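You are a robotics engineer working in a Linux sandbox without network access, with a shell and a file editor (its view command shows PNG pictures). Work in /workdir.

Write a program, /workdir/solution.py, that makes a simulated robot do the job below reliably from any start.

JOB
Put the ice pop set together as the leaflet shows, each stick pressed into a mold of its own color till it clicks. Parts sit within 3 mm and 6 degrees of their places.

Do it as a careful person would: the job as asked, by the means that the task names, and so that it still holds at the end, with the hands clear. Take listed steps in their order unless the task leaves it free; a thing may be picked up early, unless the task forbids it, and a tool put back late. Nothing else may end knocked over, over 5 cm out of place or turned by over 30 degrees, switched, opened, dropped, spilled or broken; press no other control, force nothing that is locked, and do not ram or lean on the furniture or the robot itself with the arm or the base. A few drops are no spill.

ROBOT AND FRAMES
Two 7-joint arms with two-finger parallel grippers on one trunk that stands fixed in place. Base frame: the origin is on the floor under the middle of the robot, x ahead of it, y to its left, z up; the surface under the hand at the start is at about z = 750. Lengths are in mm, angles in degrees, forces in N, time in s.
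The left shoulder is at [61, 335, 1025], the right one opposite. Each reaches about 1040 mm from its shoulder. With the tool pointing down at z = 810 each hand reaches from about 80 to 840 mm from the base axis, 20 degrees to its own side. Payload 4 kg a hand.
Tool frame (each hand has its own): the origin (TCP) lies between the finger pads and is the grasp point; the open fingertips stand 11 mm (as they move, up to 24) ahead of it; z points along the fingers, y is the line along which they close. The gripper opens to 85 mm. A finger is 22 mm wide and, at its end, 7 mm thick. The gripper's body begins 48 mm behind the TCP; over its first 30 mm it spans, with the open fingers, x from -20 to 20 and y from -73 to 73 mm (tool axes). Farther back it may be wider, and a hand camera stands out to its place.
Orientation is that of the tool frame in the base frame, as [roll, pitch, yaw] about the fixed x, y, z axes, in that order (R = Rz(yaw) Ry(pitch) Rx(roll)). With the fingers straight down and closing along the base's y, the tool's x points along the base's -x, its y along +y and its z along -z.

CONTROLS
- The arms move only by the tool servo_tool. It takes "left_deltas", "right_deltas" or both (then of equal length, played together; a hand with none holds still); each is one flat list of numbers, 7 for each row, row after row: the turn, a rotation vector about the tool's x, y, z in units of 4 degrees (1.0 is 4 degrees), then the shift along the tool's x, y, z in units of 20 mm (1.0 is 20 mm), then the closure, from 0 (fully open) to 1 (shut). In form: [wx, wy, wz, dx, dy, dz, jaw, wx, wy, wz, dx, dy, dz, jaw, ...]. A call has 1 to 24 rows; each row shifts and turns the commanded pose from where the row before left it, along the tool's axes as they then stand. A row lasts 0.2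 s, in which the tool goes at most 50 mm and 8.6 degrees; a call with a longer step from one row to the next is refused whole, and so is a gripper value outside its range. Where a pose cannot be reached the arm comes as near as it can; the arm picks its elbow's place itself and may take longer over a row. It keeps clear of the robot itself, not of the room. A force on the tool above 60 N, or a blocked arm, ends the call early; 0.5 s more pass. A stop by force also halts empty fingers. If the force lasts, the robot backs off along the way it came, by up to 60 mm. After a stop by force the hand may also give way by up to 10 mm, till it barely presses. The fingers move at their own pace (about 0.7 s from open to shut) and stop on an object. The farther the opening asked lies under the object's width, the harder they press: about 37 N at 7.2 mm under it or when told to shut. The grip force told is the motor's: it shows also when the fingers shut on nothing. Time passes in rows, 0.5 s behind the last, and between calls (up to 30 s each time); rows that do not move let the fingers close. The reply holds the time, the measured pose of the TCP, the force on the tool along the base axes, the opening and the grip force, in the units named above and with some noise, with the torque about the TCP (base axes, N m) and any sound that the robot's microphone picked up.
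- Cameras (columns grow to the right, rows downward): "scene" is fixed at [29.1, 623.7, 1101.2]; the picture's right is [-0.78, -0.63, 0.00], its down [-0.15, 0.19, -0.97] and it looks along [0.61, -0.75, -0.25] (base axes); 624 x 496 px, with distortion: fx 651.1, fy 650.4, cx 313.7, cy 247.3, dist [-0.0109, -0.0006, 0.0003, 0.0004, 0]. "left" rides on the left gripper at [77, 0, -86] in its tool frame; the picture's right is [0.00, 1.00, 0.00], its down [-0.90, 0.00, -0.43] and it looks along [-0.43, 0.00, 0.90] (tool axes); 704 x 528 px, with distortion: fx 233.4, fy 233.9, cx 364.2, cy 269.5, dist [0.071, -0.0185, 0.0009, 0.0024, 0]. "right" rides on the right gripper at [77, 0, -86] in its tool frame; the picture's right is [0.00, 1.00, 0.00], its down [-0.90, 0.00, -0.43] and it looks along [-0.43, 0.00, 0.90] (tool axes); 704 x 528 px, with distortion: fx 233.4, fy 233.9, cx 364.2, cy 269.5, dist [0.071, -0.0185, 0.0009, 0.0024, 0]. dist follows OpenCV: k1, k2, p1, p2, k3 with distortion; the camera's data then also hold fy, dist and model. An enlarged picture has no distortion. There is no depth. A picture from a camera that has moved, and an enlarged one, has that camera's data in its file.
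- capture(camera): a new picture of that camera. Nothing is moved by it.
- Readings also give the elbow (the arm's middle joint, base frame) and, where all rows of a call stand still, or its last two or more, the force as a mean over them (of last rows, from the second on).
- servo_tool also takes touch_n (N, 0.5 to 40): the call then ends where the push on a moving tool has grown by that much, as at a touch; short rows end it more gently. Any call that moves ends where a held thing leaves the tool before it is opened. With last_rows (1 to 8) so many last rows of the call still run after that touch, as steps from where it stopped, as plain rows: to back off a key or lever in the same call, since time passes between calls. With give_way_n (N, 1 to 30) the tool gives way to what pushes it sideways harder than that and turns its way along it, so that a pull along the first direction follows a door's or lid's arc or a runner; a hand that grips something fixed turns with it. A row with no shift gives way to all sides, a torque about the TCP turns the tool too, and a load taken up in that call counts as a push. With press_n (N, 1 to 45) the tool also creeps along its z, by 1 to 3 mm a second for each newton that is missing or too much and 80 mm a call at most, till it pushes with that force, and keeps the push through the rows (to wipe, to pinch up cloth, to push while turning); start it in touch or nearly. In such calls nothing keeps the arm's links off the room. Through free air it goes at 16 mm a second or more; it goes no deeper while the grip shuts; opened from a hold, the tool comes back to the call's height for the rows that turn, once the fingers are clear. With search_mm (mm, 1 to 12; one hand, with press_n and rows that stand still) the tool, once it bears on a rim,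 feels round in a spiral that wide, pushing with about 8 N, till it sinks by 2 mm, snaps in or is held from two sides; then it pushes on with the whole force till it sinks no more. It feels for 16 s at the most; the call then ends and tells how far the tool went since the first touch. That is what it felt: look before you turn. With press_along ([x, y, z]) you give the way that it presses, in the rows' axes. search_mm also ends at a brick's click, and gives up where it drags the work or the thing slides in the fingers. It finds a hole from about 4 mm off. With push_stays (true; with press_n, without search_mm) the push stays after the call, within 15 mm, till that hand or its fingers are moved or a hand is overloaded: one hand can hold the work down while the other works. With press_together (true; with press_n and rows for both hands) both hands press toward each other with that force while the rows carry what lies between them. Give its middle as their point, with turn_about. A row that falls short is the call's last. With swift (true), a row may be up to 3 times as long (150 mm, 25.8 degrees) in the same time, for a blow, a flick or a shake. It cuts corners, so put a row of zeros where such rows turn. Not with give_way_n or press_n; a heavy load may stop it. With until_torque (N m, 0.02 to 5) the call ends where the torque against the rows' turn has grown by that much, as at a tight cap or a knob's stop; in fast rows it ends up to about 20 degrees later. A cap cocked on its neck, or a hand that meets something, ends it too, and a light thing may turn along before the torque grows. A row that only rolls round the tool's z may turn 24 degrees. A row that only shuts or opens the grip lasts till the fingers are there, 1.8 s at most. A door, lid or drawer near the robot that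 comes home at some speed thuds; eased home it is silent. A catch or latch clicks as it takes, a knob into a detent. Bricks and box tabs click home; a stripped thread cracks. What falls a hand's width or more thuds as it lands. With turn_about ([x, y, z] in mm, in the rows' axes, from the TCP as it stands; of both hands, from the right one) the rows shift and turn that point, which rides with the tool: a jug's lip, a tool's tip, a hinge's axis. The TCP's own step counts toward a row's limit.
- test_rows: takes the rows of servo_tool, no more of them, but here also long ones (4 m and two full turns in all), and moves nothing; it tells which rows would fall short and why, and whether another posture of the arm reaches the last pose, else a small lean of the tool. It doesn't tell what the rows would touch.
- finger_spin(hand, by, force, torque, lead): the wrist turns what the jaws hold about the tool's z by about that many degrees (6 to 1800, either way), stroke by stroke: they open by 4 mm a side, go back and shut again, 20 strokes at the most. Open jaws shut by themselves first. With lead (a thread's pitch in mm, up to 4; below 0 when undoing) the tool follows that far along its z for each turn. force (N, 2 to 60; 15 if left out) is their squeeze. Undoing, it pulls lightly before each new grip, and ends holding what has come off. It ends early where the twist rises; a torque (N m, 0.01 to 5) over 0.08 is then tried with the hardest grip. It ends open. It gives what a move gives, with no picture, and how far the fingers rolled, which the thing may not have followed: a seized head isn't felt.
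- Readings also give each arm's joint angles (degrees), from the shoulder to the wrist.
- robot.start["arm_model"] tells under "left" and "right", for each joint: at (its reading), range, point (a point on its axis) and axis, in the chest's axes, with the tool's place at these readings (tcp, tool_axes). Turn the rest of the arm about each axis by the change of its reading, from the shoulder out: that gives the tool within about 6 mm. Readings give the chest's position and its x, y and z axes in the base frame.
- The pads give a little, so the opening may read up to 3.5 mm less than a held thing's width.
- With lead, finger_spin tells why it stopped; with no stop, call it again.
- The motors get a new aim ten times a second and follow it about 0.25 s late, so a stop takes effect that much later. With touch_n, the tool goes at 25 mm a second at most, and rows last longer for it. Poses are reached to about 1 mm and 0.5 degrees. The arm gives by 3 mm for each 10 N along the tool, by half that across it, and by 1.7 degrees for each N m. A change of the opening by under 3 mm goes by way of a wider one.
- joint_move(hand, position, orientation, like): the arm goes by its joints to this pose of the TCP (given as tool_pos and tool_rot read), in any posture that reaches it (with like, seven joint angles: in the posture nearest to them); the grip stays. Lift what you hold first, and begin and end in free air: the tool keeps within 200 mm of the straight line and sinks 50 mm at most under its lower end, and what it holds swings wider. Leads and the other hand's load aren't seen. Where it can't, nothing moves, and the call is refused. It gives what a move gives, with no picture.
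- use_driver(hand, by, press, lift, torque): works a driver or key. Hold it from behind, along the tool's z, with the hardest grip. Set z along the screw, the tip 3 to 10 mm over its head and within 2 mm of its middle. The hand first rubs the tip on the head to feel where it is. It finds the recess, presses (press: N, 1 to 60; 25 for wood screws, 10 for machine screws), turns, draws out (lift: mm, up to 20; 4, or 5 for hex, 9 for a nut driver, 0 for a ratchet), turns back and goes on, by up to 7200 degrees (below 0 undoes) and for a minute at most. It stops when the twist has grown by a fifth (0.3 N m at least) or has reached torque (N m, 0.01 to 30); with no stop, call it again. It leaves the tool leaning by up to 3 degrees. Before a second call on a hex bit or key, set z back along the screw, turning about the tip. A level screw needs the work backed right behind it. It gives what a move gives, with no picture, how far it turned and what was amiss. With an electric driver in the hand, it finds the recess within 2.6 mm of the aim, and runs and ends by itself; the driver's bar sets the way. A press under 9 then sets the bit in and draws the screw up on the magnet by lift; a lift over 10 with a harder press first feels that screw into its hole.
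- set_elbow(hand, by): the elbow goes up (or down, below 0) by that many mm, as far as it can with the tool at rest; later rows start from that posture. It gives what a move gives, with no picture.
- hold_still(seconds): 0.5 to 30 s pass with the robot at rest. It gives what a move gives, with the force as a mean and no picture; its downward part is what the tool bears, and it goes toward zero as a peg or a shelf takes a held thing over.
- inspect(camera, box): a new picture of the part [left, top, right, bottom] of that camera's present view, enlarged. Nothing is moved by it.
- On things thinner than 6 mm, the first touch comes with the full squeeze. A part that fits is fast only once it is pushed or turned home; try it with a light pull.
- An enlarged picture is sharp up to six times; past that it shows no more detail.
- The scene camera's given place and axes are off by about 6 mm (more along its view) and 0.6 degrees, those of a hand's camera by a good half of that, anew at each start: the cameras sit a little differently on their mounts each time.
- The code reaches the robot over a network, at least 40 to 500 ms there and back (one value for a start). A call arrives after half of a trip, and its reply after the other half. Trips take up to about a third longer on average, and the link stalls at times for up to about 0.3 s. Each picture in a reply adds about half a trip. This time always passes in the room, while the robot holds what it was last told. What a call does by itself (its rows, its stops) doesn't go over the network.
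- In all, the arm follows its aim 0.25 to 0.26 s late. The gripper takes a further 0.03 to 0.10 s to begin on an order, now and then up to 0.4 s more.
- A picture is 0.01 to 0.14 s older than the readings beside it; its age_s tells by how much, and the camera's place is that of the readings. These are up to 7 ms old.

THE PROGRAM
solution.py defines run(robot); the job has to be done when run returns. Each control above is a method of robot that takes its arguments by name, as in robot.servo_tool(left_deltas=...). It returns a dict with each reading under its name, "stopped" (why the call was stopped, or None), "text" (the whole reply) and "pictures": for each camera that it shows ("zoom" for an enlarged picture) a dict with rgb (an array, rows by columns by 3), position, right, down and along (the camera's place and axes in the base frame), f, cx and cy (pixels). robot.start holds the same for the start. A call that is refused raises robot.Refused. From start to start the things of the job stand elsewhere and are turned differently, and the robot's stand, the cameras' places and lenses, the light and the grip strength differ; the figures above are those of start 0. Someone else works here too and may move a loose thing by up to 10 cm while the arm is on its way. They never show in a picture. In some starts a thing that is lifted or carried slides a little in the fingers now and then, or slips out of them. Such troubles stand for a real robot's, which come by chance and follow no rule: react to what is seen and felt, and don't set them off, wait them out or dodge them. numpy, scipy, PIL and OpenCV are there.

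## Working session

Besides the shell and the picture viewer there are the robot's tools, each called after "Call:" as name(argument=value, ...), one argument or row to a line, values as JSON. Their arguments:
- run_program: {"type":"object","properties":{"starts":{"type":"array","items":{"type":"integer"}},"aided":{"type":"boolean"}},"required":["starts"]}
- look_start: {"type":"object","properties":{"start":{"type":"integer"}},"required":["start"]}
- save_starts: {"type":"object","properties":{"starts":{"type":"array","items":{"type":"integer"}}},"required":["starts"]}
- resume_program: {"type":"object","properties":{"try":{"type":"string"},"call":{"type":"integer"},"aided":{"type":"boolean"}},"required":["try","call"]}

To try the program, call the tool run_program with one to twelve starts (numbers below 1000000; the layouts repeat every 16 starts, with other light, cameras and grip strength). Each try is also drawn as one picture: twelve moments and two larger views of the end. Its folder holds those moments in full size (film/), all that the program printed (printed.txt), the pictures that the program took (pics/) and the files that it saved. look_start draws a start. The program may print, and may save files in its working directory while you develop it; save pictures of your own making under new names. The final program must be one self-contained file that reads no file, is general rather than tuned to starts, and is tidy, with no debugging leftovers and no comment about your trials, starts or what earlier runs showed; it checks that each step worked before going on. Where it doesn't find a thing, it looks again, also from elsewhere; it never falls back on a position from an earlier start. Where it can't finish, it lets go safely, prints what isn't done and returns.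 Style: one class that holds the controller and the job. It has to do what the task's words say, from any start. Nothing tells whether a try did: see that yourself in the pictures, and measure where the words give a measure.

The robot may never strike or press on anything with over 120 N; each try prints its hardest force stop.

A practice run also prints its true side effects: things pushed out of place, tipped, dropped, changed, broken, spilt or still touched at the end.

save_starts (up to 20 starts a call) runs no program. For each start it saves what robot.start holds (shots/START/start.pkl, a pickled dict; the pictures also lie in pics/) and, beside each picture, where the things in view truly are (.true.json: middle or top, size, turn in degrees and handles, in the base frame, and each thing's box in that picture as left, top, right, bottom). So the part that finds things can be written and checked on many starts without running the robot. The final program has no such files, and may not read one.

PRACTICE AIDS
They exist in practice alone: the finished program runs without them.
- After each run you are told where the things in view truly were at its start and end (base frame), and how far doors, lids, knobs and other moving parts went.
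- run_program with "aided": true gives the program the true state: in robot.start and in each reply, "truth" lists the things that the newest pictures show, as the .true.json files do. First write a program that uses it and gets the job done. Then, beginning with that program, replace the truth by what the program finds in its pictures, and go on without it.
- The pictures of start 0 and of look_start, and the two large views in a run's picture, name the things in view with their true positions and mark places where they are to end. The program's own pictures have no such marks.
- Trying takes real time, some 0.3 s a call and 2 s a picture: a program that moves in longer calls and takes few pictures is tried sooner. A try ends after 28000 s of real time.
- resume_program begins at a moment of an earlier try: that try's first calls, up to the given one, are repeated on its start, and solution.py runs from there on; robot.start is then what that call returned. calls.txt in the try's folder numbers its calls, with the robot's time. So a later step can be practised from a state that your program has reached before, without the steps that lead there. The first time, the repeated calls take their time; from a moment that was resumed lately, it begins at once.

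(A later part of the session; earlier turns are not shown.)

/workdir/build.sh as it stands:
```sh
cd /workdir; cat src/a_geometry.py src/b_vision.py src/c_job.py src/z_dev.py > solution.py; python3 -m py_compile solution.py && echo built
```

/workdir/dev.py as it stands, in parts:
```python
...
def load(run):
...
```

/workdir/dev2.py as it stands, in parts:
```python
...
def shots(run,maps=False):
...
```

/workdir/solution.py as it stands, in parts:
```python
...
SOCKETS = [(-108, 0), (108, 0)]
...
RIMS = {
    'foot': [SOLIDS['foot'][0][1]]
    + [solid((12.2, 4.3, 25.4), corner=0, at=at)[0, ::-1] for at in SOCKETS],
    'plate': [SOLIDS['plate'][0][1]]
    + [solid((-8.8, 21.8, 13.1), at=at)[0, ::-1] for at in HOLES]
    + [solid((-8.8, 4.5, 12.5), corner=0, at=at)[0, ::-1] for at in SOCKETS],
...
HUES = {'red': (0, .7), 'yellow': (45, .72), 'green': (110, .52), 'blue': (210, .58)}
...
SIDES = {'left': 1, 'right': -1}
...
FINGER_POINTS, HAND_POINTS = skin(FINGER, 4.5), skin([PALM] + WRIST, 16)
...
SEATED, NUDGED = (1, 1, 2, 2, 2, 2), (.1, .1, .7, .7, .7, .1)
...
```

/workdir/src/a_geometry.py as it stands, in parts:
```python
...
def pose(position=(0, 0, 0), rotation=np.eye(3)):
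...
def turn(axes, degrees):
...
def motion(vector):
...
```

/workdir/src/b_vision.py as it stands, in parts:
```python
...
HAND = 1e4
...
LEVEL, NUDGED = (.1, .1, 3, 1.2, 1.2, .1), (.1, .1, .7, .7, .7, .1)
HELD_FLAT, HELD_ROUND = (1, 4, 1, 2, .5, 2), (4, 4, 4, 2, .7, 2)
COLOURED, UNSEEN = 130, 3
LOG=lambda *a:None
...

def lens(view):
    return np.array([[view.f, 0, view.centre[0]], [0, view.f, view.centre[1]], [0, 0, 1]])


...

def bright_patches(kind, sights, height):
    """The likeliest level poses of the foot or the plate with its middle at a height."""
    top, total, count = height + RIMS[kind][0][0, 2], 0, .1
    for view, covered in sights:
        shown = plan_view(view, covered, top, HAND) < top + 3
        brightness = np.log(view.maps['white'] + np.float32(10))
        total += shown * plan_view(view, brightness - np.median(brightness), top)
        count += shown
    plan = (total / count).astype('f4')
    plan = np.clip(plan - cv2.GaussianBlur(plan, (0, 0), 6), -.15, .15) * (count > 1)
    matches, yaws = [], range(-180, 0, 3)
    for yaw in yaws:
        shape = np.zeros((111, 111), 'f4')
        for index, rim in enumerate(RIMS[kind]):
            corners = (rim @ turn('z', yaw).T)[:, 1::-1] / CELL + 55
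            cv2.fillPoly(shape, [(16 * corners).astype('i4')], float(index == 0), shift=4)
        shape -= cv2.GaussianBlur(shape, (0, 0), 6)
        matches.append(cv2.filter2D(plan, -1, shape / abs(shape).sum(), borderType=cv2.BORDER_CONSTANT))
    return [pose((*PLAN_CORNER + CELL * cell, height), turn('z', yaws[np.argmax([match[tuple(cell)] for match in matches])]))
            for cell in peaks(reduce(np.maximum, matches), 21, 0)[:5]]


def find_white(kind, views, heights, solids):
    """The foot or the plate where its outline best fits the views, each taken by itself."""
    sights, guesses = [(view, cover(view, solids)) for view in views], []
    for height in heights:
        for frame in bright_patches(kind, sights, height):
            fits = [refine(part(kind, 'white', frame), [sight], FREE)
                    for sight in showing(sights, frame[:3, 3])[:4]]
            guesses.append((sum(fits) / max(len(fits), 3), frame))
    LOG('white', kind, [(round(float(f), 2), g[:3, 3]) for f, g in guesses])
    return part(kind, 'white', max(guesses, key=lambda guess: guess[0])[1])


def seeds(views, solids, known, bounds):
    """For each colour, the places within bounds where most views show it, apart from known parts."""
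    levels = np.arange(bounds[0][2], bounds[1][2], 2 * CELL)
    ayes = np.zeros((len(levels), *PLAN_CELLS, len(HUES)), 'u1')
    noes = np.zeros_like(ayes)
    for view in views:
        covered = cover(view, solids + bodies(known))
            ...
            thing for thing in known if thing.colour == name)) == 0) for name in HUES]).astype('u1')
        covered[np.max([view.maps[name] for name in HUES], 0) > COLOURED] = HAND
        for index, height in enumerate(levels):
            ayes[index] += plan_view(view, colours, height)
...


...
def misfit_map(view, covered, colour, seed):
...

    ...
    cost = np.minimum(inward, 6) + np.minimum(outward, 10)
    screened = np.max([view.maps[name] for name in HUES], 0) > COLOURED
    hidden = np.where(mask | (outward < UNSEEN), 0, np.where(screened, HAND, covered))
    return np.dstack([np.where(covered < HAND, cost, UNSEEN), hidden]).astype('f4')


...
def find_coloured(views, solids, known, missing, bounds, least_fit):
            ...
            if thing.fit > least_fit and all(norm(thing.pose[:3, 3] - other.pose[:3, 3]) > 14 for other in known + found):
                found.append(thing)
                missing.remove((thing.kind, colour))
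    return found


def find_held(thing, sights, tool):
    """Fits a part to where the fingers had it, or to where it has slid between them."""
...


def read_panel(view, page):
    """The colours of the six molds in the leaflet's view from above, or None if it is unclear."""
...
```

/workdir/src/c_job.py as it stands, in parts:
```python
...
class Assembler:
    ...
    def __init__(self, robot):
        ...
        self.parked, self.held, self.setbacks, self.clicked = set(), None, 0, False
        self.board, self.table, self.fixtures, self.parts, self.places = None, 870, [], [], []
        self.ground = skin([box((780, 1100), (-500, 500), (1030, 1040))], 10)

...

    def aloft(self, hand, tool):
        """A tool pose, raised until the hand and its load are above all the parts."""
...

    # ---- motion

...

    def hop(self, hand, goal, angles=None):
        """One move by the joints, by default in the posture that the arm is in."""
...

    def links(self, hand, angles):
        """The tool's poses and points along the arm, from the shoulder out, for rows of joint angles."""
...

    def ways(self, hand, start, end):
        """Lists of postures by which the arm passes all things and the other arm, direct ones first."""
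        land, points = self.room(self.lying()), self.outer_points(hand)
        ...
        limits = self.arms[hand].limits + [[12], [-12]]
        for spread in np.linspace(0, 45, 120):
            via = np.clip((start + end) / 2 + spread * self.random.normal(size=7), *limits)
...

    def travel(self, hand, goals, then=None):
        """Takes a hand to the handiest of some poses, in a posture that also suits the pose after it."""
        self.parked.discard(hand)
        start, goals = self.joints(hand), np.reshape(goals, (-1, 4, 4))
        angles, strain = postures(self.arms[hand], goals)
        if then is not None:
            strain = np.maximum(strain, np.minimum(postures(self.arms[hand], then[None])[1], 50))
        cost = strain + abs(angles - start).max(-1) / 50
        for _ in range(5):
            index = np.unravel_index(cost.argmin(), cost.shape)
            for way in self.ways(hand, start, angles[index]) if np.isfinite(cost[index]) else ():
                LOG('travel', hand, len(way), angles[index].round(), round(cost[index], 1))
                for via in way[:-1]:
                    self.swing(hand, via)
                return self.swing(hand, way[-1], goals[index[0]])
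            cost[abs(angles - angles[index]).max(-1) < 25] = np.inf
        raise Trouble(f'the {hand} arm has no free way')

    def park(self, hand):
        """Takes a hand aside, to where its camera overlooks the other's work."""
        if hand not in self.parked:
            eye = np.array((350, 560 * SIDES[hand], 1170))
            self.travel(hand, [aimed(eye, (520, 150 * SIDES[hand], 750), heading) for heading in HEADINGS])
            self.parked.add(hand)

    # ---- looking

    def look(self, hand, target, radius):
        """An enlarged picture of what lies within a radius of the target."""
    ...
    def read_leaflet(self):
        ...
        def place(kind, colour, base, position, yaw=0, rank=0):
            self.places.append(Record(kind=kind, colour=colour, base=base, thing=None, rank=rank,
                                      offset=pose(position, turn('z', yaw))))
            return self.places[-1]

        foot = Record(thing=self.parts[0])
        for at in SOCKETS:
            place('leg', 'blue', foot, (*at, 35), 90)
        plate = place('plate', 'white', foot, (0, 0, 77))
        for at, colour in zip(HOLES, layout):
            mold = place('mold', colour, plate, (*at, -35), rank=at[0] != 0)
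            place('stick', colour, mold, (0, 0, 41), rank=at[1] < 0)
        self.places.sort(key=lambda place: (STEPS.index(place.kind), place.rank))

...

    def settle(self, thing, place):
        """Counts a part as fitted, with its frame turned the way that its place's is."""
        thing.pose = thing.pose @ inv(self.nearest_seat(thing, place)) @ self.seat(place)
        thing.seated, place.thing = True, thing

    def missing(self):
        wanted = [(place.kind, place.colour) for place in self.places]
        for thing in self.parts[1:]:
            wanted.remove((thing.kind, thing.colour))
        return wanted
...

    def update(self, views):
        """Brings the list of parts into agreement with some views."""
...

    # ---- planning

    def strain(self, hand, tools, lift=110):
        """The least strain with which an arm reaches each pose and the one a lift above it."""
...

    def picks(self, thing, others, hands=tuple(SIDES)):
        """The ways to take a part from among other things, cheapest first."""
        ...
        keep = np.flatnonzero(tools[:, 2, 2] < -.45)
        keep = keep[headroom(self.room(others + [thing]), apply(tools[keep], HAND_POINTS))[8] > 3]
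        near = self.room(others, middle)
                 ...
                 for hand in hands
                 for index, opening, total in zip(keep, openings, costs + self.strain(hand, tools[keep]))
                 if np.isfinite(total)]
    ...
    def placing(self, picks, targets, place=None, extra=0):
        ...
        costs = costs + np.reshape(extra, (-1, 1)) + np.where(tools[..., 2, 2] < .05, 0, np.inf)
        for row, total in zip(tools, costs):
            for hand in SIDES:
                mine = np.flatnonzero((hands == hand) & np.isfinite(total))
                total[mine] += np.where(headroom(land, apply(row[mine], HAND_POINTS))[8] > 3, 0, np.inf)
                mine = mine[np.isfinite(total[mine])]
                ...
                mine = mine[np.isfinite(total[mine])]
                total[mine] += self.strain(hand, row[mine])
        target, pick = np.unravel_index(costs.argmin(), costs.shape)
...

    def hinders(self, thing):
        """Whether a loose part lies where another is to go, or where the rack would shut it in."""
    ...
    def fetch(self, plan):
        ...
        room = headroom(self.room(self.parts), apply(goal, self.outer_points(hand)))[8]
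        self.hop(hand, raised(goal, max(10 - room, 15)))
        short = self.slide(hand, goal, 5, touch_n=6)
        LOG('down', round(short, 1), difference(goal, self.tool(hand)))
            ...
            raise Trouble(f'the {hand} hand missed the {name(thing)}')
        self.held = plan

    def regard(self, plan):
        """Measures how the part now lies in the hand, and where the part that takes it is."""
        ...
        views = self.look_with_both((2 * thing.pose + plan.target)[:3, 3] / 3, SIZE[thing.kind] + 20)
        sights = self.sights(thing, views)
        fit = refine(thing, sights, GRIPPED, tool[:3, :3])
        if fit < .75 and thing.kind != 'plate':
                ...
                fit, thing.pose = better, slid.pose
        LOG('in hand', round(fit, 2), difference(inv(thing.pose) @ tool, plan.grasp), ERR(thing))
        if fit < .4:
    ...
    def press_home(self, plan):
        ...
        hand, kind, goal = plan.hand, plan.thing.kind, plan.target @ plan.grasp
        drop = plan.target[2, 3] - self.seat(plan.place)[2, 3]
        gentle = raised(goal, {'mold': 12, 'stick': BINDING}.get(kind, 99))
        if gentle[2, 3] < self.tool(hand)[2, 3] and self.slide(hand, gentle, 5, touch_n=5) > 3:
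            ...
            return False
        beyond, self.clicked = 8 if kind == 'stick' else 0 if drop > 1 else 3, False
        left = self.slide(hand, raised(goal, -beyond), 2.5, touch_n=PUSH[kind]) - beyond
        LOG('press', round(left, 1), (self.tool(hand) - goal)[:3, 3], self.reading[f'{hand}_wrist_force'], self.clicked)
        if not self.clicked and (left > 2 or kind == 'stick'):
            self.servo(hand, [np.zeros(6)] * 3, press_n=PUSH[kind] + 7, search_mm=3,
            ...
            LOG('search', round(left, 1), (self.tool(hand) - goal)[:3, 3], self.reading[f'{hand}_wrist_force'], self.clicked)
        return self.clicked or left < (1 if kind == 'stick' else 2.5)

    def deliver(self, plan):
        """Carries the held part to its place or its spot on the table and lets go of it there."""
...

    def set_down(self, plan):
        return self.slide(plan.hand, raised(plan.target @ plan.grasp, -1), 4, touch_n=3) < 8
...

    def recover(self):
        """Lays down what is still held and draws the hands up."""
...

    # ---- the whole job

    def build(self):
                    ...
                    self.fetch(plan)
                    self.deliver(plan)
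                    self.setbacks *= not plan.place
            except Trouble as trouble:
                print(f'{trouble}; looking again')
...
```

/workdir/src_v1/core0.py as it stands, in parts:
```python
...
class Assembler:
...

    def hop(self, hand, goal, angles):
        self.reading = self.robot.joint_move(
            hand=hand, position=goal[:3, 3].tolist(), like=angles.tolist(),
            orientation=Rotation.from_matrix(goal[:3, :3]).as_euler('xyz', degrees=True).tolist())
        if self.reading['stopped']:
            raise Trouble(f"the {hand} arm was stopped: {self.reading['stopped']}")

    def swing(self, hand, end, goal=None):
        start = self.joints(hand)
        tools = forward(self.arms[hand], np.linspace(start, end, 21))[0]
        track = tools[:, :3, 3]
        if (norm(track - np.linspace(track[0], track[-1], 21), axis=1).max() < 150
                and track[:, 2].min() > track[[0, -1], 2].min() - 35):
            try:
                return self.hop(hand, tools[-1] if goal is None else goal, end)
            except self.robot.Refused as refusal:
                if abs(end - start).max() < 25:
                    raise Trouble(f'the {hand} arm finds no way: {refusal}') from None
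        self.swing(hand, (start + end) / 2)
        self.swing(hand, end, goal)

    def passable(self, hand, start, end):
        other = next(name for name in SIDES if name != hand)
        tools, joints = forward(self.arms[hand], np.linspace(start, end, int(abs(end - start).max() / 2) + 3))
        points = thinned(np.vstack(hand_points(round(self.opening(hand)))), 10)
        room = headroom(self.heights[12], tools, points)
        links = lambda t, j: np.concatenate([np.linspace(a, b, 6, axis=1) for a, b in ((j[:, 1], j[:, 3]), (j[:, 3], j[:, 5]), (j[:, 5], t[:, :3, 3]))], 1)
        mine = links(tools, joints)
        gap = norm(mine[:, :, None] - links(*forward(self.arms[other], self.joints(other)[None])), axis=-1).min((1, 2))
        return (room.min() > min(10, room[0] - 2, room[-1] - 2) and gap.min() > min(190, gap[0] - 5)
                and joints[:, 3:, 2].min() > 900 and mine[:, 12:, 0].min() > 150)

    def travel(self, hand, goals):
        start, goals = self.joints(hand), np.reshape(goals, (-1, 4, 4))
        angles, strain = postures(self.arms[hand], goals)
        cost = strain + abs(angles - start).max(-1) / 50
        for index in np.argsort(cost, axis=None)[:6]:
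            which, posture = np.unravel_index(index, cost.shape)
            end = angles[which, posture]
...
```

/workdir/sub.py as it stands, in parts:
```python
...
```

```bash
cd /workdir; for r in 1 2 5 6 8 9; do echo == $r; grep 'travel\|REFUSED' runs/011_start$r/log.txt | grep -B2 REFUSED | cut -c1-110 | uniq -c; done
```

```text
== 1
      1 588 #77 travel right 1 [  40.   37.   68.   96.  -40.   80. -150.] 3.6
      1 604 #78 travel right 1 [  62.   35.    0.   95.  -99.  -50. -119.] 3.4
      1 608 #78 REFUSED joint_move it found no way there; nothing moved
      1 628 #82 travel right 1 [ -12.   63.  -55.   31. -147.  -98.  -83.] 4.6
      1 642 #83 travel right 2 [ 63.  44.   0. 116. 116.  81.  18.] 6.3
      1 642 #83 REFUSED joint_move it found no way there; nothing moved
      1 647 #83 REFUSED joint_move it found no way there; nothing moved
== 2
      1 744 #98 travel right 2 [ 16.  63.  32.  22. 151. -97.  13.] 6.3
      1 763 #99 travel right 1 [  42.   20.    0.   97.   -1.   63. -104.] 3.4
      2 763 #99 REFUSED joint_move it found no way there; nothing moved
      3 774 #99 REFUSED joint_move it found no way there; nothing moved
      1 774 #99 travel right 1 [ 37.  18.   0.  99.  -1.  63. -60.] 1.7
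      2 774 #99 REFUSED joint_move it found no way there; nothing moved
== 5
      1 454 #65 travel right 1 [ 79.  65.  11.  30.  17.  94. -85.] 3.0
      1 472 #66 travel right 1 [64. 43.  0. 88. 81. 52. 59.] 3.6
      1 472 #66 REFUSED joint_move it found no way there; nothing moved
      1 --
      1 547 #75 travel right 1 [ 25.  44.  14.  61.   5.  74. -75.] 2.3
      1 564 #76 travel right 1 [ 77.  52.  13.  95. 104.  70.  30.] 3.2
      1 564 #76 REFUSED joint_move it found no way there; nothing moved
      1 --
      1 682 #88 travel right 1 [  30.   53.   12.   42.    2.   93. -118.] 3.1
      1 701 #89 travel right 1 [ 75.  46.   0. 109. 103.  84.  24.] 3.7
      1 701 #89 REFUSED joint_move it found no way there; nothing moved
== 6
      1 509 #70 travel left 2 [ 76.  59.  12.  51.  34.  60. -80.] 1.8
      1 524 #71 travel left 1 [ 65.  43.  15. 113. 116.  53.  18.] 3.1
      1 524 #71 REFUSED joint_move it found no way there; nothing moved
      1 --
      1 602 #78 travel left 1 [ 67.  41. -14.  72.  37.  51. -61.] 2.8
      1 619 #79 travel left 2 [  54.   47.  -14.   90.  -74.  -67. -133.] 2.9
      1 624 #79 REFUSED joint_move it found no way there; nothing moved
      1 653 #83 travel left 1 [  28.   50.  -51.   62. -142.  -84. -123.] 3.4
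      1 668 #84 travel left 2 [ 53.  35.  -0.  72.  -1.  73. -91.] 3.4
      1 668 #84 REFUSED joint_move it found no way there; nothing moved
      1 672 #84 REFUSED joint_move it found no way there; nothing moved
      1 674 #84 REFUSED joint_move it found no way there; nothing moved
      1 674 #84 travel left 1 [  50.   29.   -0.   83.   -1.   68. -104.] 2.0
      1 674 #84 REFUSED joint_move it found no way there; nothing moved
== 8
      1 536 #75 travel left 1 [  72.   45.  -13.   64.   36.   86. -116.] 2.9
      1 552 #76 travel left 1 [ 67.  32.  19. 131. 125.  56.  10.] 5.3
      1 552 #76 REFUSED joint_move it found no way there; nothing moved
      1 568 #78 travel left 1 [ 15.  32. -18.  90. -10.  82. 141.] 2.8
      1 605 #86 travel left 2 [ 24.  33. -18. 120.  78. -42. -29.] 3.7
      1 613 #86 REFUSED joint_move it found no way there; nothing moved
      1 --
      1 815 #118 travel right 1 [ -40.   29.  -62.  105. -140.  -50.  -46.] 3.7
      1 830 #119 travel right 1 [ 43.  21.  -0. 100. -16.  66. -61.] 2.6
      1 830 #119 REFUSED joint_move it found no way there; nothing moved
      1 833 #119 REFUSED joint_move it found no way there; nothing moved
== 9
      1 734 #88 travel left 1 [  70.   43.  -14.   68.   39.   79. -112.] 2.9
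      1 752 #89 travel left 2 [  63.   46.    0.   90.  -81.  -61. -135.] 3.4
      1 757 #89 REFUSED joint_move it found no way there; nothing moved
      1 --
      1 835 #96 travel left 1 [ 75.  52. -12.  50.  39.  81. -97.] 2.9
      1 853 #97 travel left 1 [ 62.  34.   0. 119. 109.  64.  26.] 3.5
      1 853 #97 REFUSED joint_move it found no way there; nothing moved
      1 --
      1 1036 #112 travel left 1 [  70.   42.  -14.   70.   39.   77. -110.] 2.8
      1 1055 #113 travel left 1 [ 66.  39.   0. 107. 102.  64.  34.] 3.8
      1 1055 #113 REFUSED joint_move it found no way there; nothing moved
```

```bash
cd /workdir; python3 t9.py 011_start0 011_start1 011_start2 011_start5 011_start6 011_start8 011_start9; for r in 0 1 2 5 6 8 9; do echo == $r; grep ' press \| search \|early' runs/011_start$r/log.txt | awk '{printf "%s:%s ", substr($3,1,1), $4}'; echo; done
```

```text
011_start0 m50 1>1/0 | m50 0>0/-0 | m30 0>0/0 | m30 0>1/1 | m30 -1>0/-0 | m50 8>5/2 | s22 1>1/1 | s22 -2>-2/-1 | s22 -2>-2/-1 | s22 1>1/1 | s22 4>3/1 | s22 -1>-2/-1
011_start1 m50 0>0/0 | m50 0>0/-0 | m30 1>1/1 | m30 0>0>0/-0 | m30 0>1/0 | m30 0>0/0 | s11 0>1/0 | s22 1>0/-0 | s22 0>0/-0 | s22 3>3/2 | s22 1>1/1 | s22 0>0/-0
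011_start2 m50 -1>-1/-1 | m50 0>-1/-1 | m30 -1>-1/-1 | m30 0>1/0 | m30 0>-1/-0 | m50 0>0/-1 | s22 -3>-3/-2 | s22 0>1/0 | s22 1>0/-0 | s22 -3>-2/-2 | s22 1>1/-1 | s22 -2>-2/-1
011_start5 m50 -3>-2/-1 | m50 0>0/0 | m30 5>4/2 | m30 0>1/1 | m30 1>0/-0 | m50 -2>1/1 | s22 1>0/-1 | s22 -1>0/1 | s22 1>1/1 | s22 -1>-1/0 | s22 5>5/6 | s22 -1>-1>-1/-1
011_start6 m50 0>0/1 | m50 0>0/0 | m30 0>1/1 | m30 0>1/0 | m30 -1>-1/-1 | m30 1>1/0 | s22 -1>0/0 | s22 -1>-1/-2 | s22 -2>-2/0 | s22 -1>0/-0 | s22 0>0/1 | s22 -1>-1/-0
011_start8 m50 0>0/-1 | m50 0>-1/-1 | m30 -1>-1/-1 | m30 -1>0/-0 | m30 0>0/-0 | m50 -5>-4/-2 | s22 -2>-2/-1 | s22 -1>-1/-1 | s22 0>-1/0 | s22 -2>-2/-2 | s22 -2>-2/-1 | s22 -3>-3/-4
011_start9 m50 0>0/0 | m50 0>0/0 | m30 0>0/-0 | m30 0>0/0 | m50 -1>-1/-1 | m50 1>0/-1 | s11 0>0/-1 | s22 0>0/-1 | s22 0>0/-1 | s22 1>0/-0 | s22 -1>0/-1 | s22 1>1/1
== 0
p:1.7 p:1.5 p:-0.2 p:0.7 p:-0.1 p:-0.3 p:0.5 p:-0.1 p:0.6 p:0.3 p:-0.2 p:-0.5 p:-1.5 p:-0.3 p:-0.3 
== 1
p:2.2 s:2.2 p:18.3 s:1.4 p:-0.1 p:0.1 p:1.4 p:1.1 p:2.4 s:2.5 p:2.8 s:2.3 p:1.3 p:0.8 p:0.1 p:0.4 p:0.3 p:-0.1 p:-0.5 p:-1.5 
== 2
p:2.2 s:2.0 p:18.6 s:2.0 p:-0.4 p:0.7 p:-0.6 p:1.6 p:0.2 p:-0.0 p:0.1 p:-0.3 p:0.2 p:-0.3 p:-0.8 p:-0.3 p:-1.0 
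== 5
p:18.5 s:1.6 p:2.1 s:1.9 p:-0.2 p:0.7 p:0.7 p:-0.3 p:0.6 p:1.2 p:0.8 p:-0.2 p:-0.5 p:-0.3 p:-0.1 p:-0.6 e:touch p:-0.1 
== 6
p:1.6 p:2.4 s:2.3 p:-1.0 p:0.4 p:1.8 p:1.6 p:1.9 p:1.1 p:1.1 p:-0.7 p:0.2 p:-1.0 p:-1.1 p:-1.2 p:-0.8 
== 8
p:1.2 p:18.4 s:0.9 p:0.0 p:0.8 p:0.5 p:0.6 p:1.1 p:0.7 p:0.5 p:-0.7 p:-1.5 p:-1.3 p:-2.0 p:-1.0 p:-1.2 
== 9
p:14.6 s:12.6 p:18.7 s:1.0 p:0.9 p:-0.1 p:-1.1 p:0.1 p:-0.5 p:-0.1 p:0.2 p:0.2 p:-0.5 p:0.0 p:0.3 p:-0.3 p:-0.4 p:-0.6 
```

```bash
cd /workdir; cp -r src src_v2 2>/dev/null; cat > /tmp/e1.py <<'EOF'
from sub import *
B='src/b_vision.py'; C='src/c_job.py'
sub(B,[
("HELD_FLAT, HELD_ROUND = (1, 4, 1, 2, .5, 2), (4, 4, 4, 2, .7, 2)\n","GRIPPED = (1.2, 4, 1.2, 2, .5, 2)\n"),
("def lens(view):",'''def screened(view):
    """The pixels that show a coloured part."""
    return np.max([view.maps[name] for name in HUES], 0) > COLOURED


def lens(view):'''),
("        covered[np.max([view.maps[name] for name in HUES], 0) > COLOURED] = HAND\n","        covered[screened(view)] = HAND\n"),
("    screened = np.max([view.maps[name] for name in HUES], 0) > COLOURED\n",""),
("np.where(screened, HAND, covered)","np.where(screened(view), HAND, covered)"),
])
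swap(B,"def bright_patches(","def seeds(",'''def bright_patches(kind, sights, height):
    """The likeliest level poses of the foot or the plate with its middle at a height."""
    top, total, count = height + RIMS[kind][0][0, 2], 0, .1
    for view, covered in sights:
        shown = plan_view(view, covered, top, HAND) < top + 3
        brightness = np.log(view.maps['white'] + np.float32(10))
        total += shown * plan_view(view, brightness - np.median(brightness), top)
        count += shown
    seen = (count > 1).astype('f4')
    plan = seen * (total / count).astype('f4')
    plan -= cv2.GaussianBlur(plan, (0, 0), 6) / (cv2.GaussianBlur(seen, (0, 0), 6) + .01)
    plan = seen * np.clip(plan, -.15, .15)
    best, yaws = np.zeros((2, *PLAN_CELLS))
    for yaw in range(-180, 0, 3):
        shape = np.zeros((111, 111), 'f4')
        for index, rim in enumerate(RIMS[kind]):
            corners = (rim @ turn('z', yaw).T)[:, 1::-1] / CELL + 55
            cv2.fillPoly(shape, [(16 * corners).astype('i4')], float(index == 0), shift=4)
        shape -= cv2.GaussianBlur(shape, (0, 0), 6)
        match = cv2.filter2D(plan, -1, shape, borderType=cv2.BORDER_CONSTANT)
        yaws[match > best], best = yaw, np.maximum(best, match)
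    return [pose((*PLAN_CORNER + CELL * cell, height), turn('z', yaws[tuple(cell)]))
            for cell in peaks(best, 21, 0)[:5]]


def find_white(kind, views, heights, apart=None):
    """The foot or the plate where its outline best fits the views, apart from the other of them."""
    sights = [(view, np.maximum(cover(view, []), HAND * ndimage.maximum_filter(screened(view), 5)))
              for view in views]
    best, guess = 0, pose()
    for frame in (frame for height in heights for frame in bright_patches(kind, sights, height)):
        if apart is None or norm(frame[:3, 3] - apart.pose[:3, 3]) > 60:
            fits = [refine(part(kind, 'white', frame), [sight], FREE)
                    for sight in showing(sights, frame[:3, 3])[:4]]
            LOG('white', kind, frame[:3, 3], sum(fits) / max(len(fits), 3))
            if sum(fits) / max(len(fits), 3) > best:
                best, guess = sum(fits) / max(len(fits), 3), frame
    return part(kind, 'white', guess)


''')
swap(B,"def find_held(","def read_panel(",'''def lay_flat(thing, sights, fit):
    """Rolls a lying part, round enough to hide a slight roll, onto its flat side if that fits too."""
    roll = np.degrees(np.arctan(thing.pose[2, 0] / (thing.pose[2, 1] + 1e-9)))
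    if thing.kind == 'mold' and abs(thing.pose[2, 2]) < .2 and abs(roll) < 10:
        flat = part(thing.kind, thing.colour, thing.pose @ pose(rotation=turn('z', -roll)))
        if refine(flat, sights, NUDGED, reaches=(2, 1.5, 1)) > fit - .03:
            thing.pose = flat.pose


def find_held(thing, sights, tool):
    """Fits a part to where the fingers had it, or to where it has slid between them."""
    pads, expected = tool @ pose((0, 0, 12)), thing.pose
    fit = refine(thing, sights, GRIPPED, tool[:3, :3])
    if fit < .8:
        white = thing.kind in RIMS
        angles, shifts = (range(-12, 13, 12), range(-10, 11, 10)) if white else (
            range(-180, 180, 6), range(-24, 25, 4))
        slides = np.array(list(product([0], angles, [0], shifts, [0], shifts)))
        frames = pads @ motion(slides) @ inv(pads) @ expected
        if not white:
            maps = [(view, misfit_map(view, covered, thing.colour, expected[:3, 3]))
                    for view, covered in sights]
            costs = misfit(thing.kind, frames, maps) + norm(slides, axis=1) / 200
            frames = frames[np.argsort(costs)[:6]]
        for frame in frames:
            slid = part(thing.kind, thing.colour, frame)
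            better = refine(slid, sights, GRIPPED, tool[:3, :3])
            if better > fit + .04:
                fit, thing.pose = better, slid.pose
    return fit


''')
sub(B,[("                found.append(thing)\n","                lay_flat(thing, near, thing.fit)\n                found.append(thing)\n")])
EOF
PYTHONPATH=. python3 /tmp/e1.py; grep -n "find_white\|GRIPPED" src/*.py
```

```text
src/b_vision.py:10:GRIPPED = (1.2, 4, 1.2, 2, .5, 2)
src/b_vision.py:230:def find_white(kind, views, heights, apart=None):
src/b_vision.py:373:    fit = refine(thing, sights, GRIPPED, tool[:3, :3])
src/b_vision.py:387:            better = refine(slid, sights, GRIPPED, tool[:3, :3])
src/c_job.py:239:            plate = find_white('plate', views, 776, [])
src/c_job.py:240:            foot = find_white('foot', views, 775, bodies([plate]))
src/c_job.py:346:            moved = find_white('foot', views, self.table + 25, [])
src/c_job.py:354:            plate = find_white('plate', views, self.table + height, [])
src/c_job.py:550:        fit = refine(thing, sights, GRIPPED, tool[:3, :3])
src/c_job.py:557:            better = refine(slid, sights, GRIPPED, tool[:3, :3])
```

```bash
cd /workdir; cat > /tmp/e2.py <<'EOF'
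from sub import *
C='src/c_job.py'
swap(C,"    def aloft(","    # ---- motion",'''    def ceiling(self):
        """A height that is well above all the parts that are not in a hand."""
        tops = [body[..., 2].max() for body in bodies(self.lying()) + self.fixtures]
        return max(tops, default=self.table) + 22

    def aloft(self, hand, tool):
        """A tool pose, raised until the hand and its load are above all the parts."""
        lowest = apply(tool, self.outer_points(hand))[:, 2].min()
        return raised(tool, max(self.ceiling() - lowest, 0))

    def hand_room(self, tools, things):
        """How far the hand's body and the wrist stay above some things, for each pose."""
        return headroom(self.room(things), apply(tools, HAND_POINTS))[8]

''')
swap(C,"    def hop(","    def links(",'''    def hop(self, hand, goal, angles):
        """One move by the joints, to the posture nearest to some angles; tells if it was taken."""
        orientation = Rotation.from_matrix(goal[:3, :3]).as_euler('xyz', degrees=True)
        try:
            self.reading = self.robot.joint_move(hand=hand, position=goal[:3, 3].tolist(),
                                                 orientation=orientation.tolist(), like=angles.tolist())
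        except self.robot.Refused:
            return False
        self.check_hold(hand)
        if self.reading['stopped']:
            raise Trouble(f"the {hand} arm was stopped: {self.reading['stopped']}")
        return True

    def edge(self, hand, goal):
        """A short move in the arm's present posture: by the joints if it can, as that is more exact."""
        angles, strain = postures(self.arms[hand], goal[None])
        near = np.isfinite(strain) & (abs(angles - self.joints(hand)).max(-1) < 35)
        if not (near.any() and self.hop(hand, goal, self.joints(hand))):
            self.slide(hand, goal, 5, touch_n=8)
        if norm(difference(goal, self.tool(hand))) > 5:
            raise Trouble(f'the {hand} hand fell short of its aim')

    def swing(self, hand, end, goal=None):
        """Turns the joints evenly to some angles, in pieces over which the tool keeps fairly straight.

        No piece ends with the wrist stretched out, where a pose leaves the posture open.
        """
        path = np.linspace(self.joints(hand), end, 21)
        tools = forward(self.arms[hand], path)[0]
        track = tools[:, :3, 3]
        if (norm(track - np.linspace(track[0], track[-1], 21), axis=1).max() < 150
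                and track[:, 2].min() > track[[0, -1], 2].min() - 35
                and self.hop(hand, tools[-1] if goal is None else goal, end)):
            return True
        middle = path[max(range(4, 17), key=lambda k: min(abs(path[k, 5]), 20) - abs(k - 10))]
        return abs(end - path[0]).max() > 25 and self.swing(hand, middle) and self.swing(hand, end, goal)

''')
sub(C,[("    def ways(self, hand, start, end):\n","    def ways(self, hand, start, end, first_spread):\n"),
("for spread in np.linspace(0, 45, 120):","for spread in np.linspace(first_spread, 45, 120):")])
swap(C,"    def travel(","    # ---- looking",'''    def travel(self, hand, goals, then=None):
        """Takes a hand to the handiest of some poses, in a posture that also suits the pose after it."""
        self.parked.discard(hand)
        goals, spread = np.reshape(goals, (-1, 4, 4)), 0
        angles, strain = postures(self.arms[hand], goals)
        if then is not None:
            strain = np.maximum(strain, np.minimum(postures(self.arms[hand], then[None])[1], 50))
        for _ in range(8):
            cost = strain + abs(angles - self.joints(hand)).max(-1) / 50
            index = np.unravel_index(cost.argmin(), cost.shape)
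            if np.isinf(cost[index]):
                break
            way = next(self.ways(hand, self.joints(hand), angles[index], spread), None)
            LOG('travel', hand, way and len(way), self.joints(hand).round(), angles[index].round(), round(cost[index], 1))
            if way and all(self.swing(hand, via) for via in way[:-1]) and self.swing(hand, way[-1], goals[index[0]]):
                return
            strain[abs(angles - angles[index]).max(-1) < (1 if way else 25)] = np.inf
            spread = 15 if way else spread
        raise Trouble(f'the {hand} arm has no free way')

    def park(self, hand):
        """Takes a hand aside, to where its camera overlooks the other's work."""
        if hand not in self.parked:
            eye, target = np.array((350, 560 * SIDES[hand], 1170)), self.board[:3, 3] + (0, 0, 70)
            self.travel(hand, [aimed(eye, target, heading) for heading in HEADINGS])
            self.parked.add(hand)

''')
sub(C,[
("        self.board, self.table, self.fixtures, self.parts, self.places = None, 870, [], [], []\n",
 "        self.fixtures, self.parts, self.places = [], [], []\n        # Until the board is found, the hands keep high above the middle of the table.\n        self.board, self.table = pose((560, 0, 775)), 870\n"),
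("find_white('plate', views, 776, [])","find_white('plate', views, [776])"),
("find_white('foot', views, 775, bodies([plate]))","find_white('foot', views, [775], plate)"),
("        foot = Record(thing=self.parts[0])\n        for at in SOCKETS:\n            place('leg', 'blue', foot, (*at, 35), 90)\n        plate = place('plate', 'white', foot, (0, 0, 77))\n",
 "        foot = Record(thing=self.parts[0])\n        plate = place('plate', 'white', foot, (0, 0, 77))\n        for at in SOCKETS:\n            place('leg', 'blue', foot, (*at, 35), 90).load = plate\n"),
("            place('stick', colour, mold, (0, 0, 41), rank=at[1] < 0)\n","            mold.load = place('stick', colour, mold, (0, 0, 41), rank=at[1] < 0)\n"),
("base=base, thing=None, rank=rank,\n","base=base, thing=None, rank=rank,\n                                      load=None,"),
("load=None,                                      offset","load=None, offset"),
])
swap(C,"    def settle(","    def missing(",'''    def settle(self, thing, place):
        """Counts a part as fitted, and from now on as turned the way that its place is."""
        if thing.kind == 'plate':
            thing.pose = thing.pose @ inv(self.nearest_seat(thing, place)) @ self.seat(place)
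        else:
            thing.pose = self.seat(place)
        thing.seated, place.thing = True, thing

''')
swap(C,"    def update(","    # ---- planning",'''    def refit(self, thing, views, spread):
        sights = showing(self.sights(thing, views), thing.pose[:3, 3])
        fit = refine(thing, sights, spread) if sights else 0
        lay_flat(thing, sights, fit)
        LOG('check', thing.colour, thing.kind, thing.seated, round(fit, 2), ERR(thing))
        return fit

    def check_rack(self, views):
        """Checks the fitted parts; one that is hard to see is vouched for by what it bears."""
        foot = self.parts[0]
        fit = self.refit(foot, views, SEATED)
        if fit < .55:
            moved = find_white('foot', views, [self.table + 25])
            if refine(moved, self.sights(foot, views), SEATED) > max(fit + .1, .5):
                foot.pose = moved.pose
        filled = [place for place in self.places if place.thing]
        for place in filled:
            place.thing.pose = self.seat(place)
        seen = {}
        for place in filled:
            thing = place.thing
            thing.pose = self.seat(place)
            thing.seated = self.refit(thing, views, SEATED) > .35 and self.within(thing, place)
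            seen[id(thing)] = thing.pose
            self.settle(thing, place) if thing.seated else None
        for place in filled:
            if not place.thing.seated:
                if place.load and place.load.thing and place.load.thing.seated:
                    self.settle(place.thing, place)
                else:
                    place.thing = None

    def update(self, views):
        """Brings the list of parts into agreement with some views."""
        self.check_rack(views)
        self.parts = [thing for thing in self.parts if thing.seated or self.refit(thing, views, FREE) > .7]
        if ('plate', 'white') in self.missing():
            plate = find_white('plate', views, self.table + np.array((14, 26, 45, 102)), self.parts[0])
            if self.refit(plate, views, FREE) > .6:
                self.parts.append(plate)
        x, y, _ = self.board[:3, 3]
        bounds = [(200, y - 640, self.table + 4), (x + 245, y + 640, self.table + 160)]
        for least_fit in (.8, .7, .6):
            if self.missing():
                for thing in find_coloured(views, self.fixtures, self.parts, self.missing(), bounds, least_fit):
                    self.parts.append(thing)
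                    LOG('found', thing.colour, thing.kind, round(thing.fit, 2), ERR(thing))
        for place, thing in product(self.places, self.parts):
            if not place.thing and place.base.thing and place.kind != 'stick' and self.within(thing, place):
                self.settle(thing, place)

''')
EOF
PYTHONPATH=. python3 /tmp/e2.py
```

```text
(no output)
```

```bash
cd /workdir; cat > /tmp/e3.py <<'EOF'
from sub import *
C='src/c_job.py'
swap(C,"        filled = [place for place in self.places if place.thing]\n","    def update(",'''        filled = [(place, place.thing) for place in self.places if place.thing]
        for place, thing in filled:
            thing.pose = self.seat(place)
            thing.seated = self.refit(thing, views, SEATED) > .35 and self.within(thing, place)
            if thing.kind != 'plate':
                thing.pose = self.seat(place)
        for place, thing in filled:
            thing.seated |= bool(place.load and place.load.thing and place.load.thing.seated)
            place.thing = thing if thing.seated else None

''')
swap(C,"    def strain(","    def picks(",'''    def strain(self, hand, tools, kind, frame):
        """The least strain with which an arm reaches each pose and lifts a part clear from there."""
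        lift = max(self.ceiling() - apply(frame, surface(kind, 8))[:, 2].min(), 0)
        low, high = (postures(self.arms[hand], raised(tools, height))[1] for height in (0, lift))
        return np.maximum(low, high).min(1)

''')
sub(C,[
("keep = keep[headroom(self.room(others + [thing]), apply(tools[keep], HAND_POINTS))[8] > 3]","keep = keep[self.hand_room(tools[keep], others + [thing]) > 3]"),
("costs + self.strain(hand, tools[keep]))","costs + self.strain(hand, tools[keep], thing.kind, thing.pose))"),
("        for row, total in zip(tools, costs):\n","        for target, row, total in zip(targets, tools, costs):\n"),
("HAND_POINTS))[8] > 3, 0, np.inf)","HAND_POINTS))[8] > 5, 0, np.inf)"),
("total[mine] += self.strain(hand, row[mine])","total[mine] += self.strain(hand, row[mine], picks[0].thing.kind, target)"),
("        self.hop(hand, raised(goal, max(10 - room, 15)))\n","        self.edge(hand, raised(goal, max(10 - room, 15)))\n"),
("        self.held = plan\n\n","        self.held, plan.origin = plan, thing.pose\n\n"),
])
swap(C,"        sights = self.sights(thing, views)\n        fit = refine(thing, sights, GRIPPED","        LOG('in hand'","        fit = find_held(thing, self.sights(thing, views), tool)\n")
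sub(C,[("(left > 2 or kind == 'stick')","(left > 3.5 or kind == 'stick')"),("left < (1 if kind == 'stick' else 2.5)","left < (1 if kind == 'stick' else 4)")])
swap(C,"    def deliver(","    def set_down(",'''    def drop(self, plan):
        """How far above its seat the part is to be let go."""
        return plan.target[2, 3] - self.seat(plan.place)[2, 3] if plan.place else 0

    def offer(self, plan):
        """Carries the held part to just above its target and tries to set it there."""
        hand, goal, grasp = plan.hand, plan.target @ plan.grasp, plan.grasp
        entry = ENTRY[plan.thing.kind] - self.drop(plan) + 5 if plan.place else 15
        self.rise(hand)
        self.travel(hand, self.aloft(hand, goal), then=goal)
        if self.slide(hand, raised(goal, entry + 12), 5, touch_n=5) > 3:
            self.slide(hand, raised(self.tool(hand), 15), 5)
        self.regard(plan)
        goal = plan.target @ plan.grasp
        if norm(difference(grasp, plan.grasp)) > 10 or self.hand_room(goal, self.lying()) < 0:
            self.held = plan.place and self.plan_fitting([plan], plan.place) or self.plan_return(plan)
            return False
        self.edge(hand, raised(goal, entry))
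        return self.press_home(plan) if plan.place else self.set_down(plan)

    def deliver(self):
        """Takes the held part to its place or its spot on the table and lets go of it there."""
        plan = self.held
        home = plan.place and self.entered(plan.thing, plan.place) and self.press_home(plan)
        for _ in range(4):
            if not home and not self.bound(self.held):
                home = self.offer(self.held)
        plan, thing, place = self.held, plan.thing, self.held.place
        if not home:
            raise Trouble(f'the {name(thing)} does not go in')
        self.release(plan)
        thing.pose, thing.moved = raised(plan.target, -self.drop(plan)), True
        self.rise(plan.hand)
        if place:
            views = self.look_with_both(thing.pose[:3, 3], SIZE[thing.kind])
            sits = refine(thing, self.sights(thing, views), SEATED) > .35 and self.within(thing, place)
            LOG('placed', sits, difference(self.nearest_seat(thing, place), thing.pose), ERR(thing))
            self.settle(thing, place)
            if not sits:
                raise Trouble(f'the {name(thing)} may not sit in its place')
            self.setbacks = 0

''')
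sub(C,[("        drop = plan.target[2, 3] - self.seat(plan.place)[2, 3]\n        gentle","        gentle"),
("0 if drop > 1 else 3","0 if self.drop(plan) > 1 else 3"),
("                    self.deliver(plan)\n                    self.setbacks *= not plan.place\n","                    self.deliver()\n"),
("    def hinders(",'''    def plan_return(self, plan):
        """A plan to get rid of the held part: onto the free table, or else where it came from."""
        plan = self.plan_staging([plan]) or self.placing([plan], plan.origin[None])
        if not plan:
            raise Trouble('there is no room to lay the part down')
        return plan

    def hinders('''),
])
swap(C,"    def recover(","    # ---- the whole job",'''    def carries(self):
        """Whether a hand holds a part that is free to be carried."""
        plan = self.held
        return plan and self.opening(plan.hand) > plan.width / 2 and not self.bound(plan)

    def recover(self):
        """Lays down what is still held and draws the hands up."""
        if self.carries():
            try:
                self.held = self.plan_return(self.held)
                self.deliver()
            except Trouble as trouble:
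                print(f'{trouble}; letting go')
        if self.held:
            plan, tool, carried = self.held, self.tool(self.held.hand), self.carries()
            self.held, self.parts = None, self.others(plan.thing)
            if carried:
                depth = max(self.hand_room(tool, self.parts) - 3, 0)
                self.slide(plan.hand, raised(tool, -depth), 4, touch_n=3)
            self.release(plan)
        for hand in SIDES:
            self.rise(hand)

''')
EOF
PYTHONPATH=. python3 /tmp/e3.py && sh build.sh && python3 t7.py 011_start0 011_start5 011_start9 && python3 t6.py 011_start2 30
```

```text
builtTraceback (most recent call last):
  File "/workdir/t7.py", line 26, in <module>
    print(run,'n',len(E),'mean',np.median(e,0),'max',abs(e).max(0),'minfit %.2f'%min(x.fit for x in a.parts),'t %.0f'%(time.time()-t),[(name(x),'%.2f'%x.fit,d.round(1),round(tl)) for x,d,tl in E if norm(d)>2.8 or abs(tl)>4 or x.fit<.8])
                                                                                 ~~~^^^^^^^^^^^^^^^^^^^^^^^^
  File "/workdir/t7.py", line 26, in <genexpr>
    print(run,'n',len(E),'mean',np.median(e,0),'max',abs(e).max(0),'minfit %.2f'%min(x.fit for x in a.parts),'t %.0f'%(time.time()-t),[(name(x),'%.2f'%x.fit,d.round(1),round(tl)) for x,d,tl in E if norm(d)>2.8 or abs(tl)>4 or x.fit<.8])
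                                                                                     ^^^^^
AttributeError: 'types.SimpleNamespace' object has no attribute 'fit'
```

```bash
cd /workdir; cat > /tmp/e4.py <<'EOF'
from sub import *
C='src/c_job.py'
sub(C,[("            self.held, self.parts = None, self.others(plan.thing)\n","            self.held, self.parts = None, self.parts if self.bound(plan) else self.others(plan.thing)\n")])
sub('t7.py',[("min(x.fit for x in a.parts)","min(x.fit for x in a.parts[2:])")])
EOF
PYTHONPATH=. python3 /tmp/e4.py && sh build.sh && python3 t7.py 011_start0 011_start5 011_start9 && python3 t6.py 011_start2 30
cat > t11.py <<'EOF'
# first-look white detection: t11.py RUN...
import dev2
from t7 import *
for run in sys.argv[1:]:
    S=shots(run);V=[view(p) for p in S[:4]];TR=truth(S[:4]);t=time.time();L=[]
    dev2.LOG=lambda *a:L.append(f'{a[3]:.2f}')
    plate=find_white('plate',V,[776]);L.append('|');foot=find_white('foot',V,[775],plate)
    e0=[x[1] for x in errs([plate,foot],TR)]
    ag=calibrate(V,[foot,plate],dict.fromkeys(SIDES,MOUNT))
    print(run,*L,*e0,'agree %.2f'%ag,*[x[1] for x in errs([plate,foot],TR)],round(time.time()-t,1))
EOF
python3 t11.py 011_start{0,1,2,4,5,6,8,9} 010_start{3,7} 008_start14
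```

```text
built
011_start0 n 14 mean [0.  0.1 1.1] max [1.1 1.1 1.8] minfit 0.81 t 16 []
011_start5 n 14 mean [ 0.2 -0.2  0.9] max [0.9 0.9 2.2] minfit 0.85 t 10 []
011_start9 n 14 mean [-0.1  0.3  1.3] max [0.9 1.2 1.9] minfit 0.86 t 10 []
blue leg [744. 204. 804.] left 8 14 cost 0.4 tilt [15. 15.] [589. -78. 811.]  4.4
white plate [748.  30. 776.] left 10 14 cost 0.6 tilt [30. 30.] [588.  30. 852.]  3.0
red mold [679. 432. 806.] left 50.8 14.0 cost 1.6 tilt [0. 0.] [556.  30. 817.]  5.3
yellow mold [463. 178. 795.] left 50.8 14.0 cost 1.6 tilt [0. 0.] [620.  30. 817.]  2.4
green mold [460. 363. 795.] left 30.6 14.0 cost 1.2 tilt [0. 0.] [556.  94. 817.]  7.5
red mold [519. 446. 806.] left 30.6 14.0 cost 1.2 tilt [0. 0.] [620.  94. 817.]  3.9
green mold [710. 287. 806.] left 30.6 14.0 cost 1.4 tilt [15. 15.] [621. -34. 817.]  2.2
yellow mold [788. 281. 806.] left 50.8 14.0 cost 3.3 tilt [15. 15.] [557. -34. 829.]  1.2
yellow stick [ 660. -299.  780.] right 22.0 7.0 cost 6.2 tilt [21. 60.] [620.  30. 858.]  3.0
red stick [ 708. -305.  781.] right 22.0 14.0 cost 2.5 tilt [2. 1.] [ 364. -171.  768.] STAGE 6.1
red stick [ 364. -171.  768.] right 22.0 14.0 cost 1.7 tilt [29. 75.] [620.  94. 858.]  1.5
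green stick [ 752. -190.  780.] right 12.2 14.0 cost 6.5 tilt [16. 16.] [ 365. -271.  768.] STAGE 4.0
green stick [ 365. -271.  768.] left 22.0 14.0 cost 2.3 tilt [29. 75.] [621. -34. 858.]  0.8
yellow stick [ 631. -365.  781.] right 22.0 7.0 cost 9.3 tilt [13. 90.] [557. -34. 858.]  1.1
green stick [ 593. -339.  781.] right 22.0 14.0 cost 1.7 tilt [29. 75.] [556.  94. 858.]  0.8
red stick [ 511. -327.  780.] right 12.2 14.0 cost 5.4 tilt [3. 1.] [ 364. -171.  768.] STAGE 3.9
red stick [ 364. -171.  768.] left 22.0 14.0 cost 3.1 tilt [29. 75.] [556.  30. 858.]  0.6
left: []
011_start0 0.98 0.31 0.55 0.58 0.26 | 0.98 0.57 0.34 0.35 [-1.  0.  0.] [0. 3. 0.] agree 0.97 [ 0.1  0.6 -0.8] [ 0.7  0.4 -0.5] 4.4
011_start1 0.98 0.56 0.56 0.26 0.23 | 0.92 0.00 0.33 0.32 [ 2. -3.  0.] [3. 0. 0.] agree 0.96 [-0.4  0.2 -1.2] [ 0.1 -0.2 -0.7] 4.1
011_start2 0.98 0.56 0.56 0.36 0.26 | 0.92 0.50 0.43 0.50 [ 3. -3.  0.] [ 1. -3.  0.] agree 0.96 [-0.3  0.3 -1.2] [ 0.3  0.4 -0.8] 4.1
011_start4 0.98 0.34 0.56 0.55 0.30 | 0.83 0.49 0.45 0.48 [-3.  1.  0.] [ 1. -5.  0.] agree 0.93 [-0.4  0.3 -1. ] [ 0.2  0.2 -0.5] 3.0
011_start5 0.98 0.56 0.56 0.32 0.34 | 0.69 0.24 0.44 0.45 [-1.  1.  0.] [ 0. 10.  0.] agree 0.95 [ 1.3  1.6 -0.6] [ 1.9  0.1 -0.7] 3.3
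011_start6 0.98 0.57 0.56 0.35 0.30 | 0.83 0.44 0.44 0.51 [ 0. -2.  0.] [-2.  4.  0.] agree 0.96 [-0.9 -0.7 -0.2] [-0.3  0.1  0.1] 3.6
011_start8 0.98 0.56 0.56 0.23 0.32 | 0.91 0.54 0.45 0.47 [-1. -2.  0.] [ 0. -5.  0.] agree 0.96 [ 0.1 -1.1 -0. ] [ 0.7 -0.6  0.5] 4.2
011_start9 0.98 0.58 0.56 0.27 0.25 | 0.90 0.50 0.00 0.52 [ 6. -2.  0.] [7. 1. 0.] agree 0.96 [-0.2  0.7 -2.4] [ 0.3  0.6 -1.9] 4.2
010_start3 0.98 0.56 0.56 0.36 0.34 | 0.92 0.40 0.44 0.40 [0. 3. 0.] [1. 3. 0.] agree 0.96 [-0.2  0.1 -1.1] [ 0.4 -0.1 -0.6] 3.3
010_start7 0.98 0.57 0.55 0.33 0.42 | 0.76 0.14 0.38 0.15 [2. 0. 0.] [0. 6. 0.] agree 0.96 [ 1.  -0.  -1.1] [ 1.5  0.5 -0.7] 3.9Traceback (most recent call last):
  File "/workdir/t11.py", line 5, in <module>
    S=shots(run);V=[view(p) for p in S[:4]];TR=truth(S[:4]);t=time.time();L=[]
  File "/workdir/dev2.py", line 7, in shots
    with open(f'/workdir/runs/{run}/shots.bin','rb') as f:
         ~~~~^^^^^^^^^^^^^^^^^^^^^^^^^^^^^^^^^^^^^^^
FileNotFoundError: [Errno 2] No such file or directory: '/workdir/runs/008_start14/shots.bin'
```

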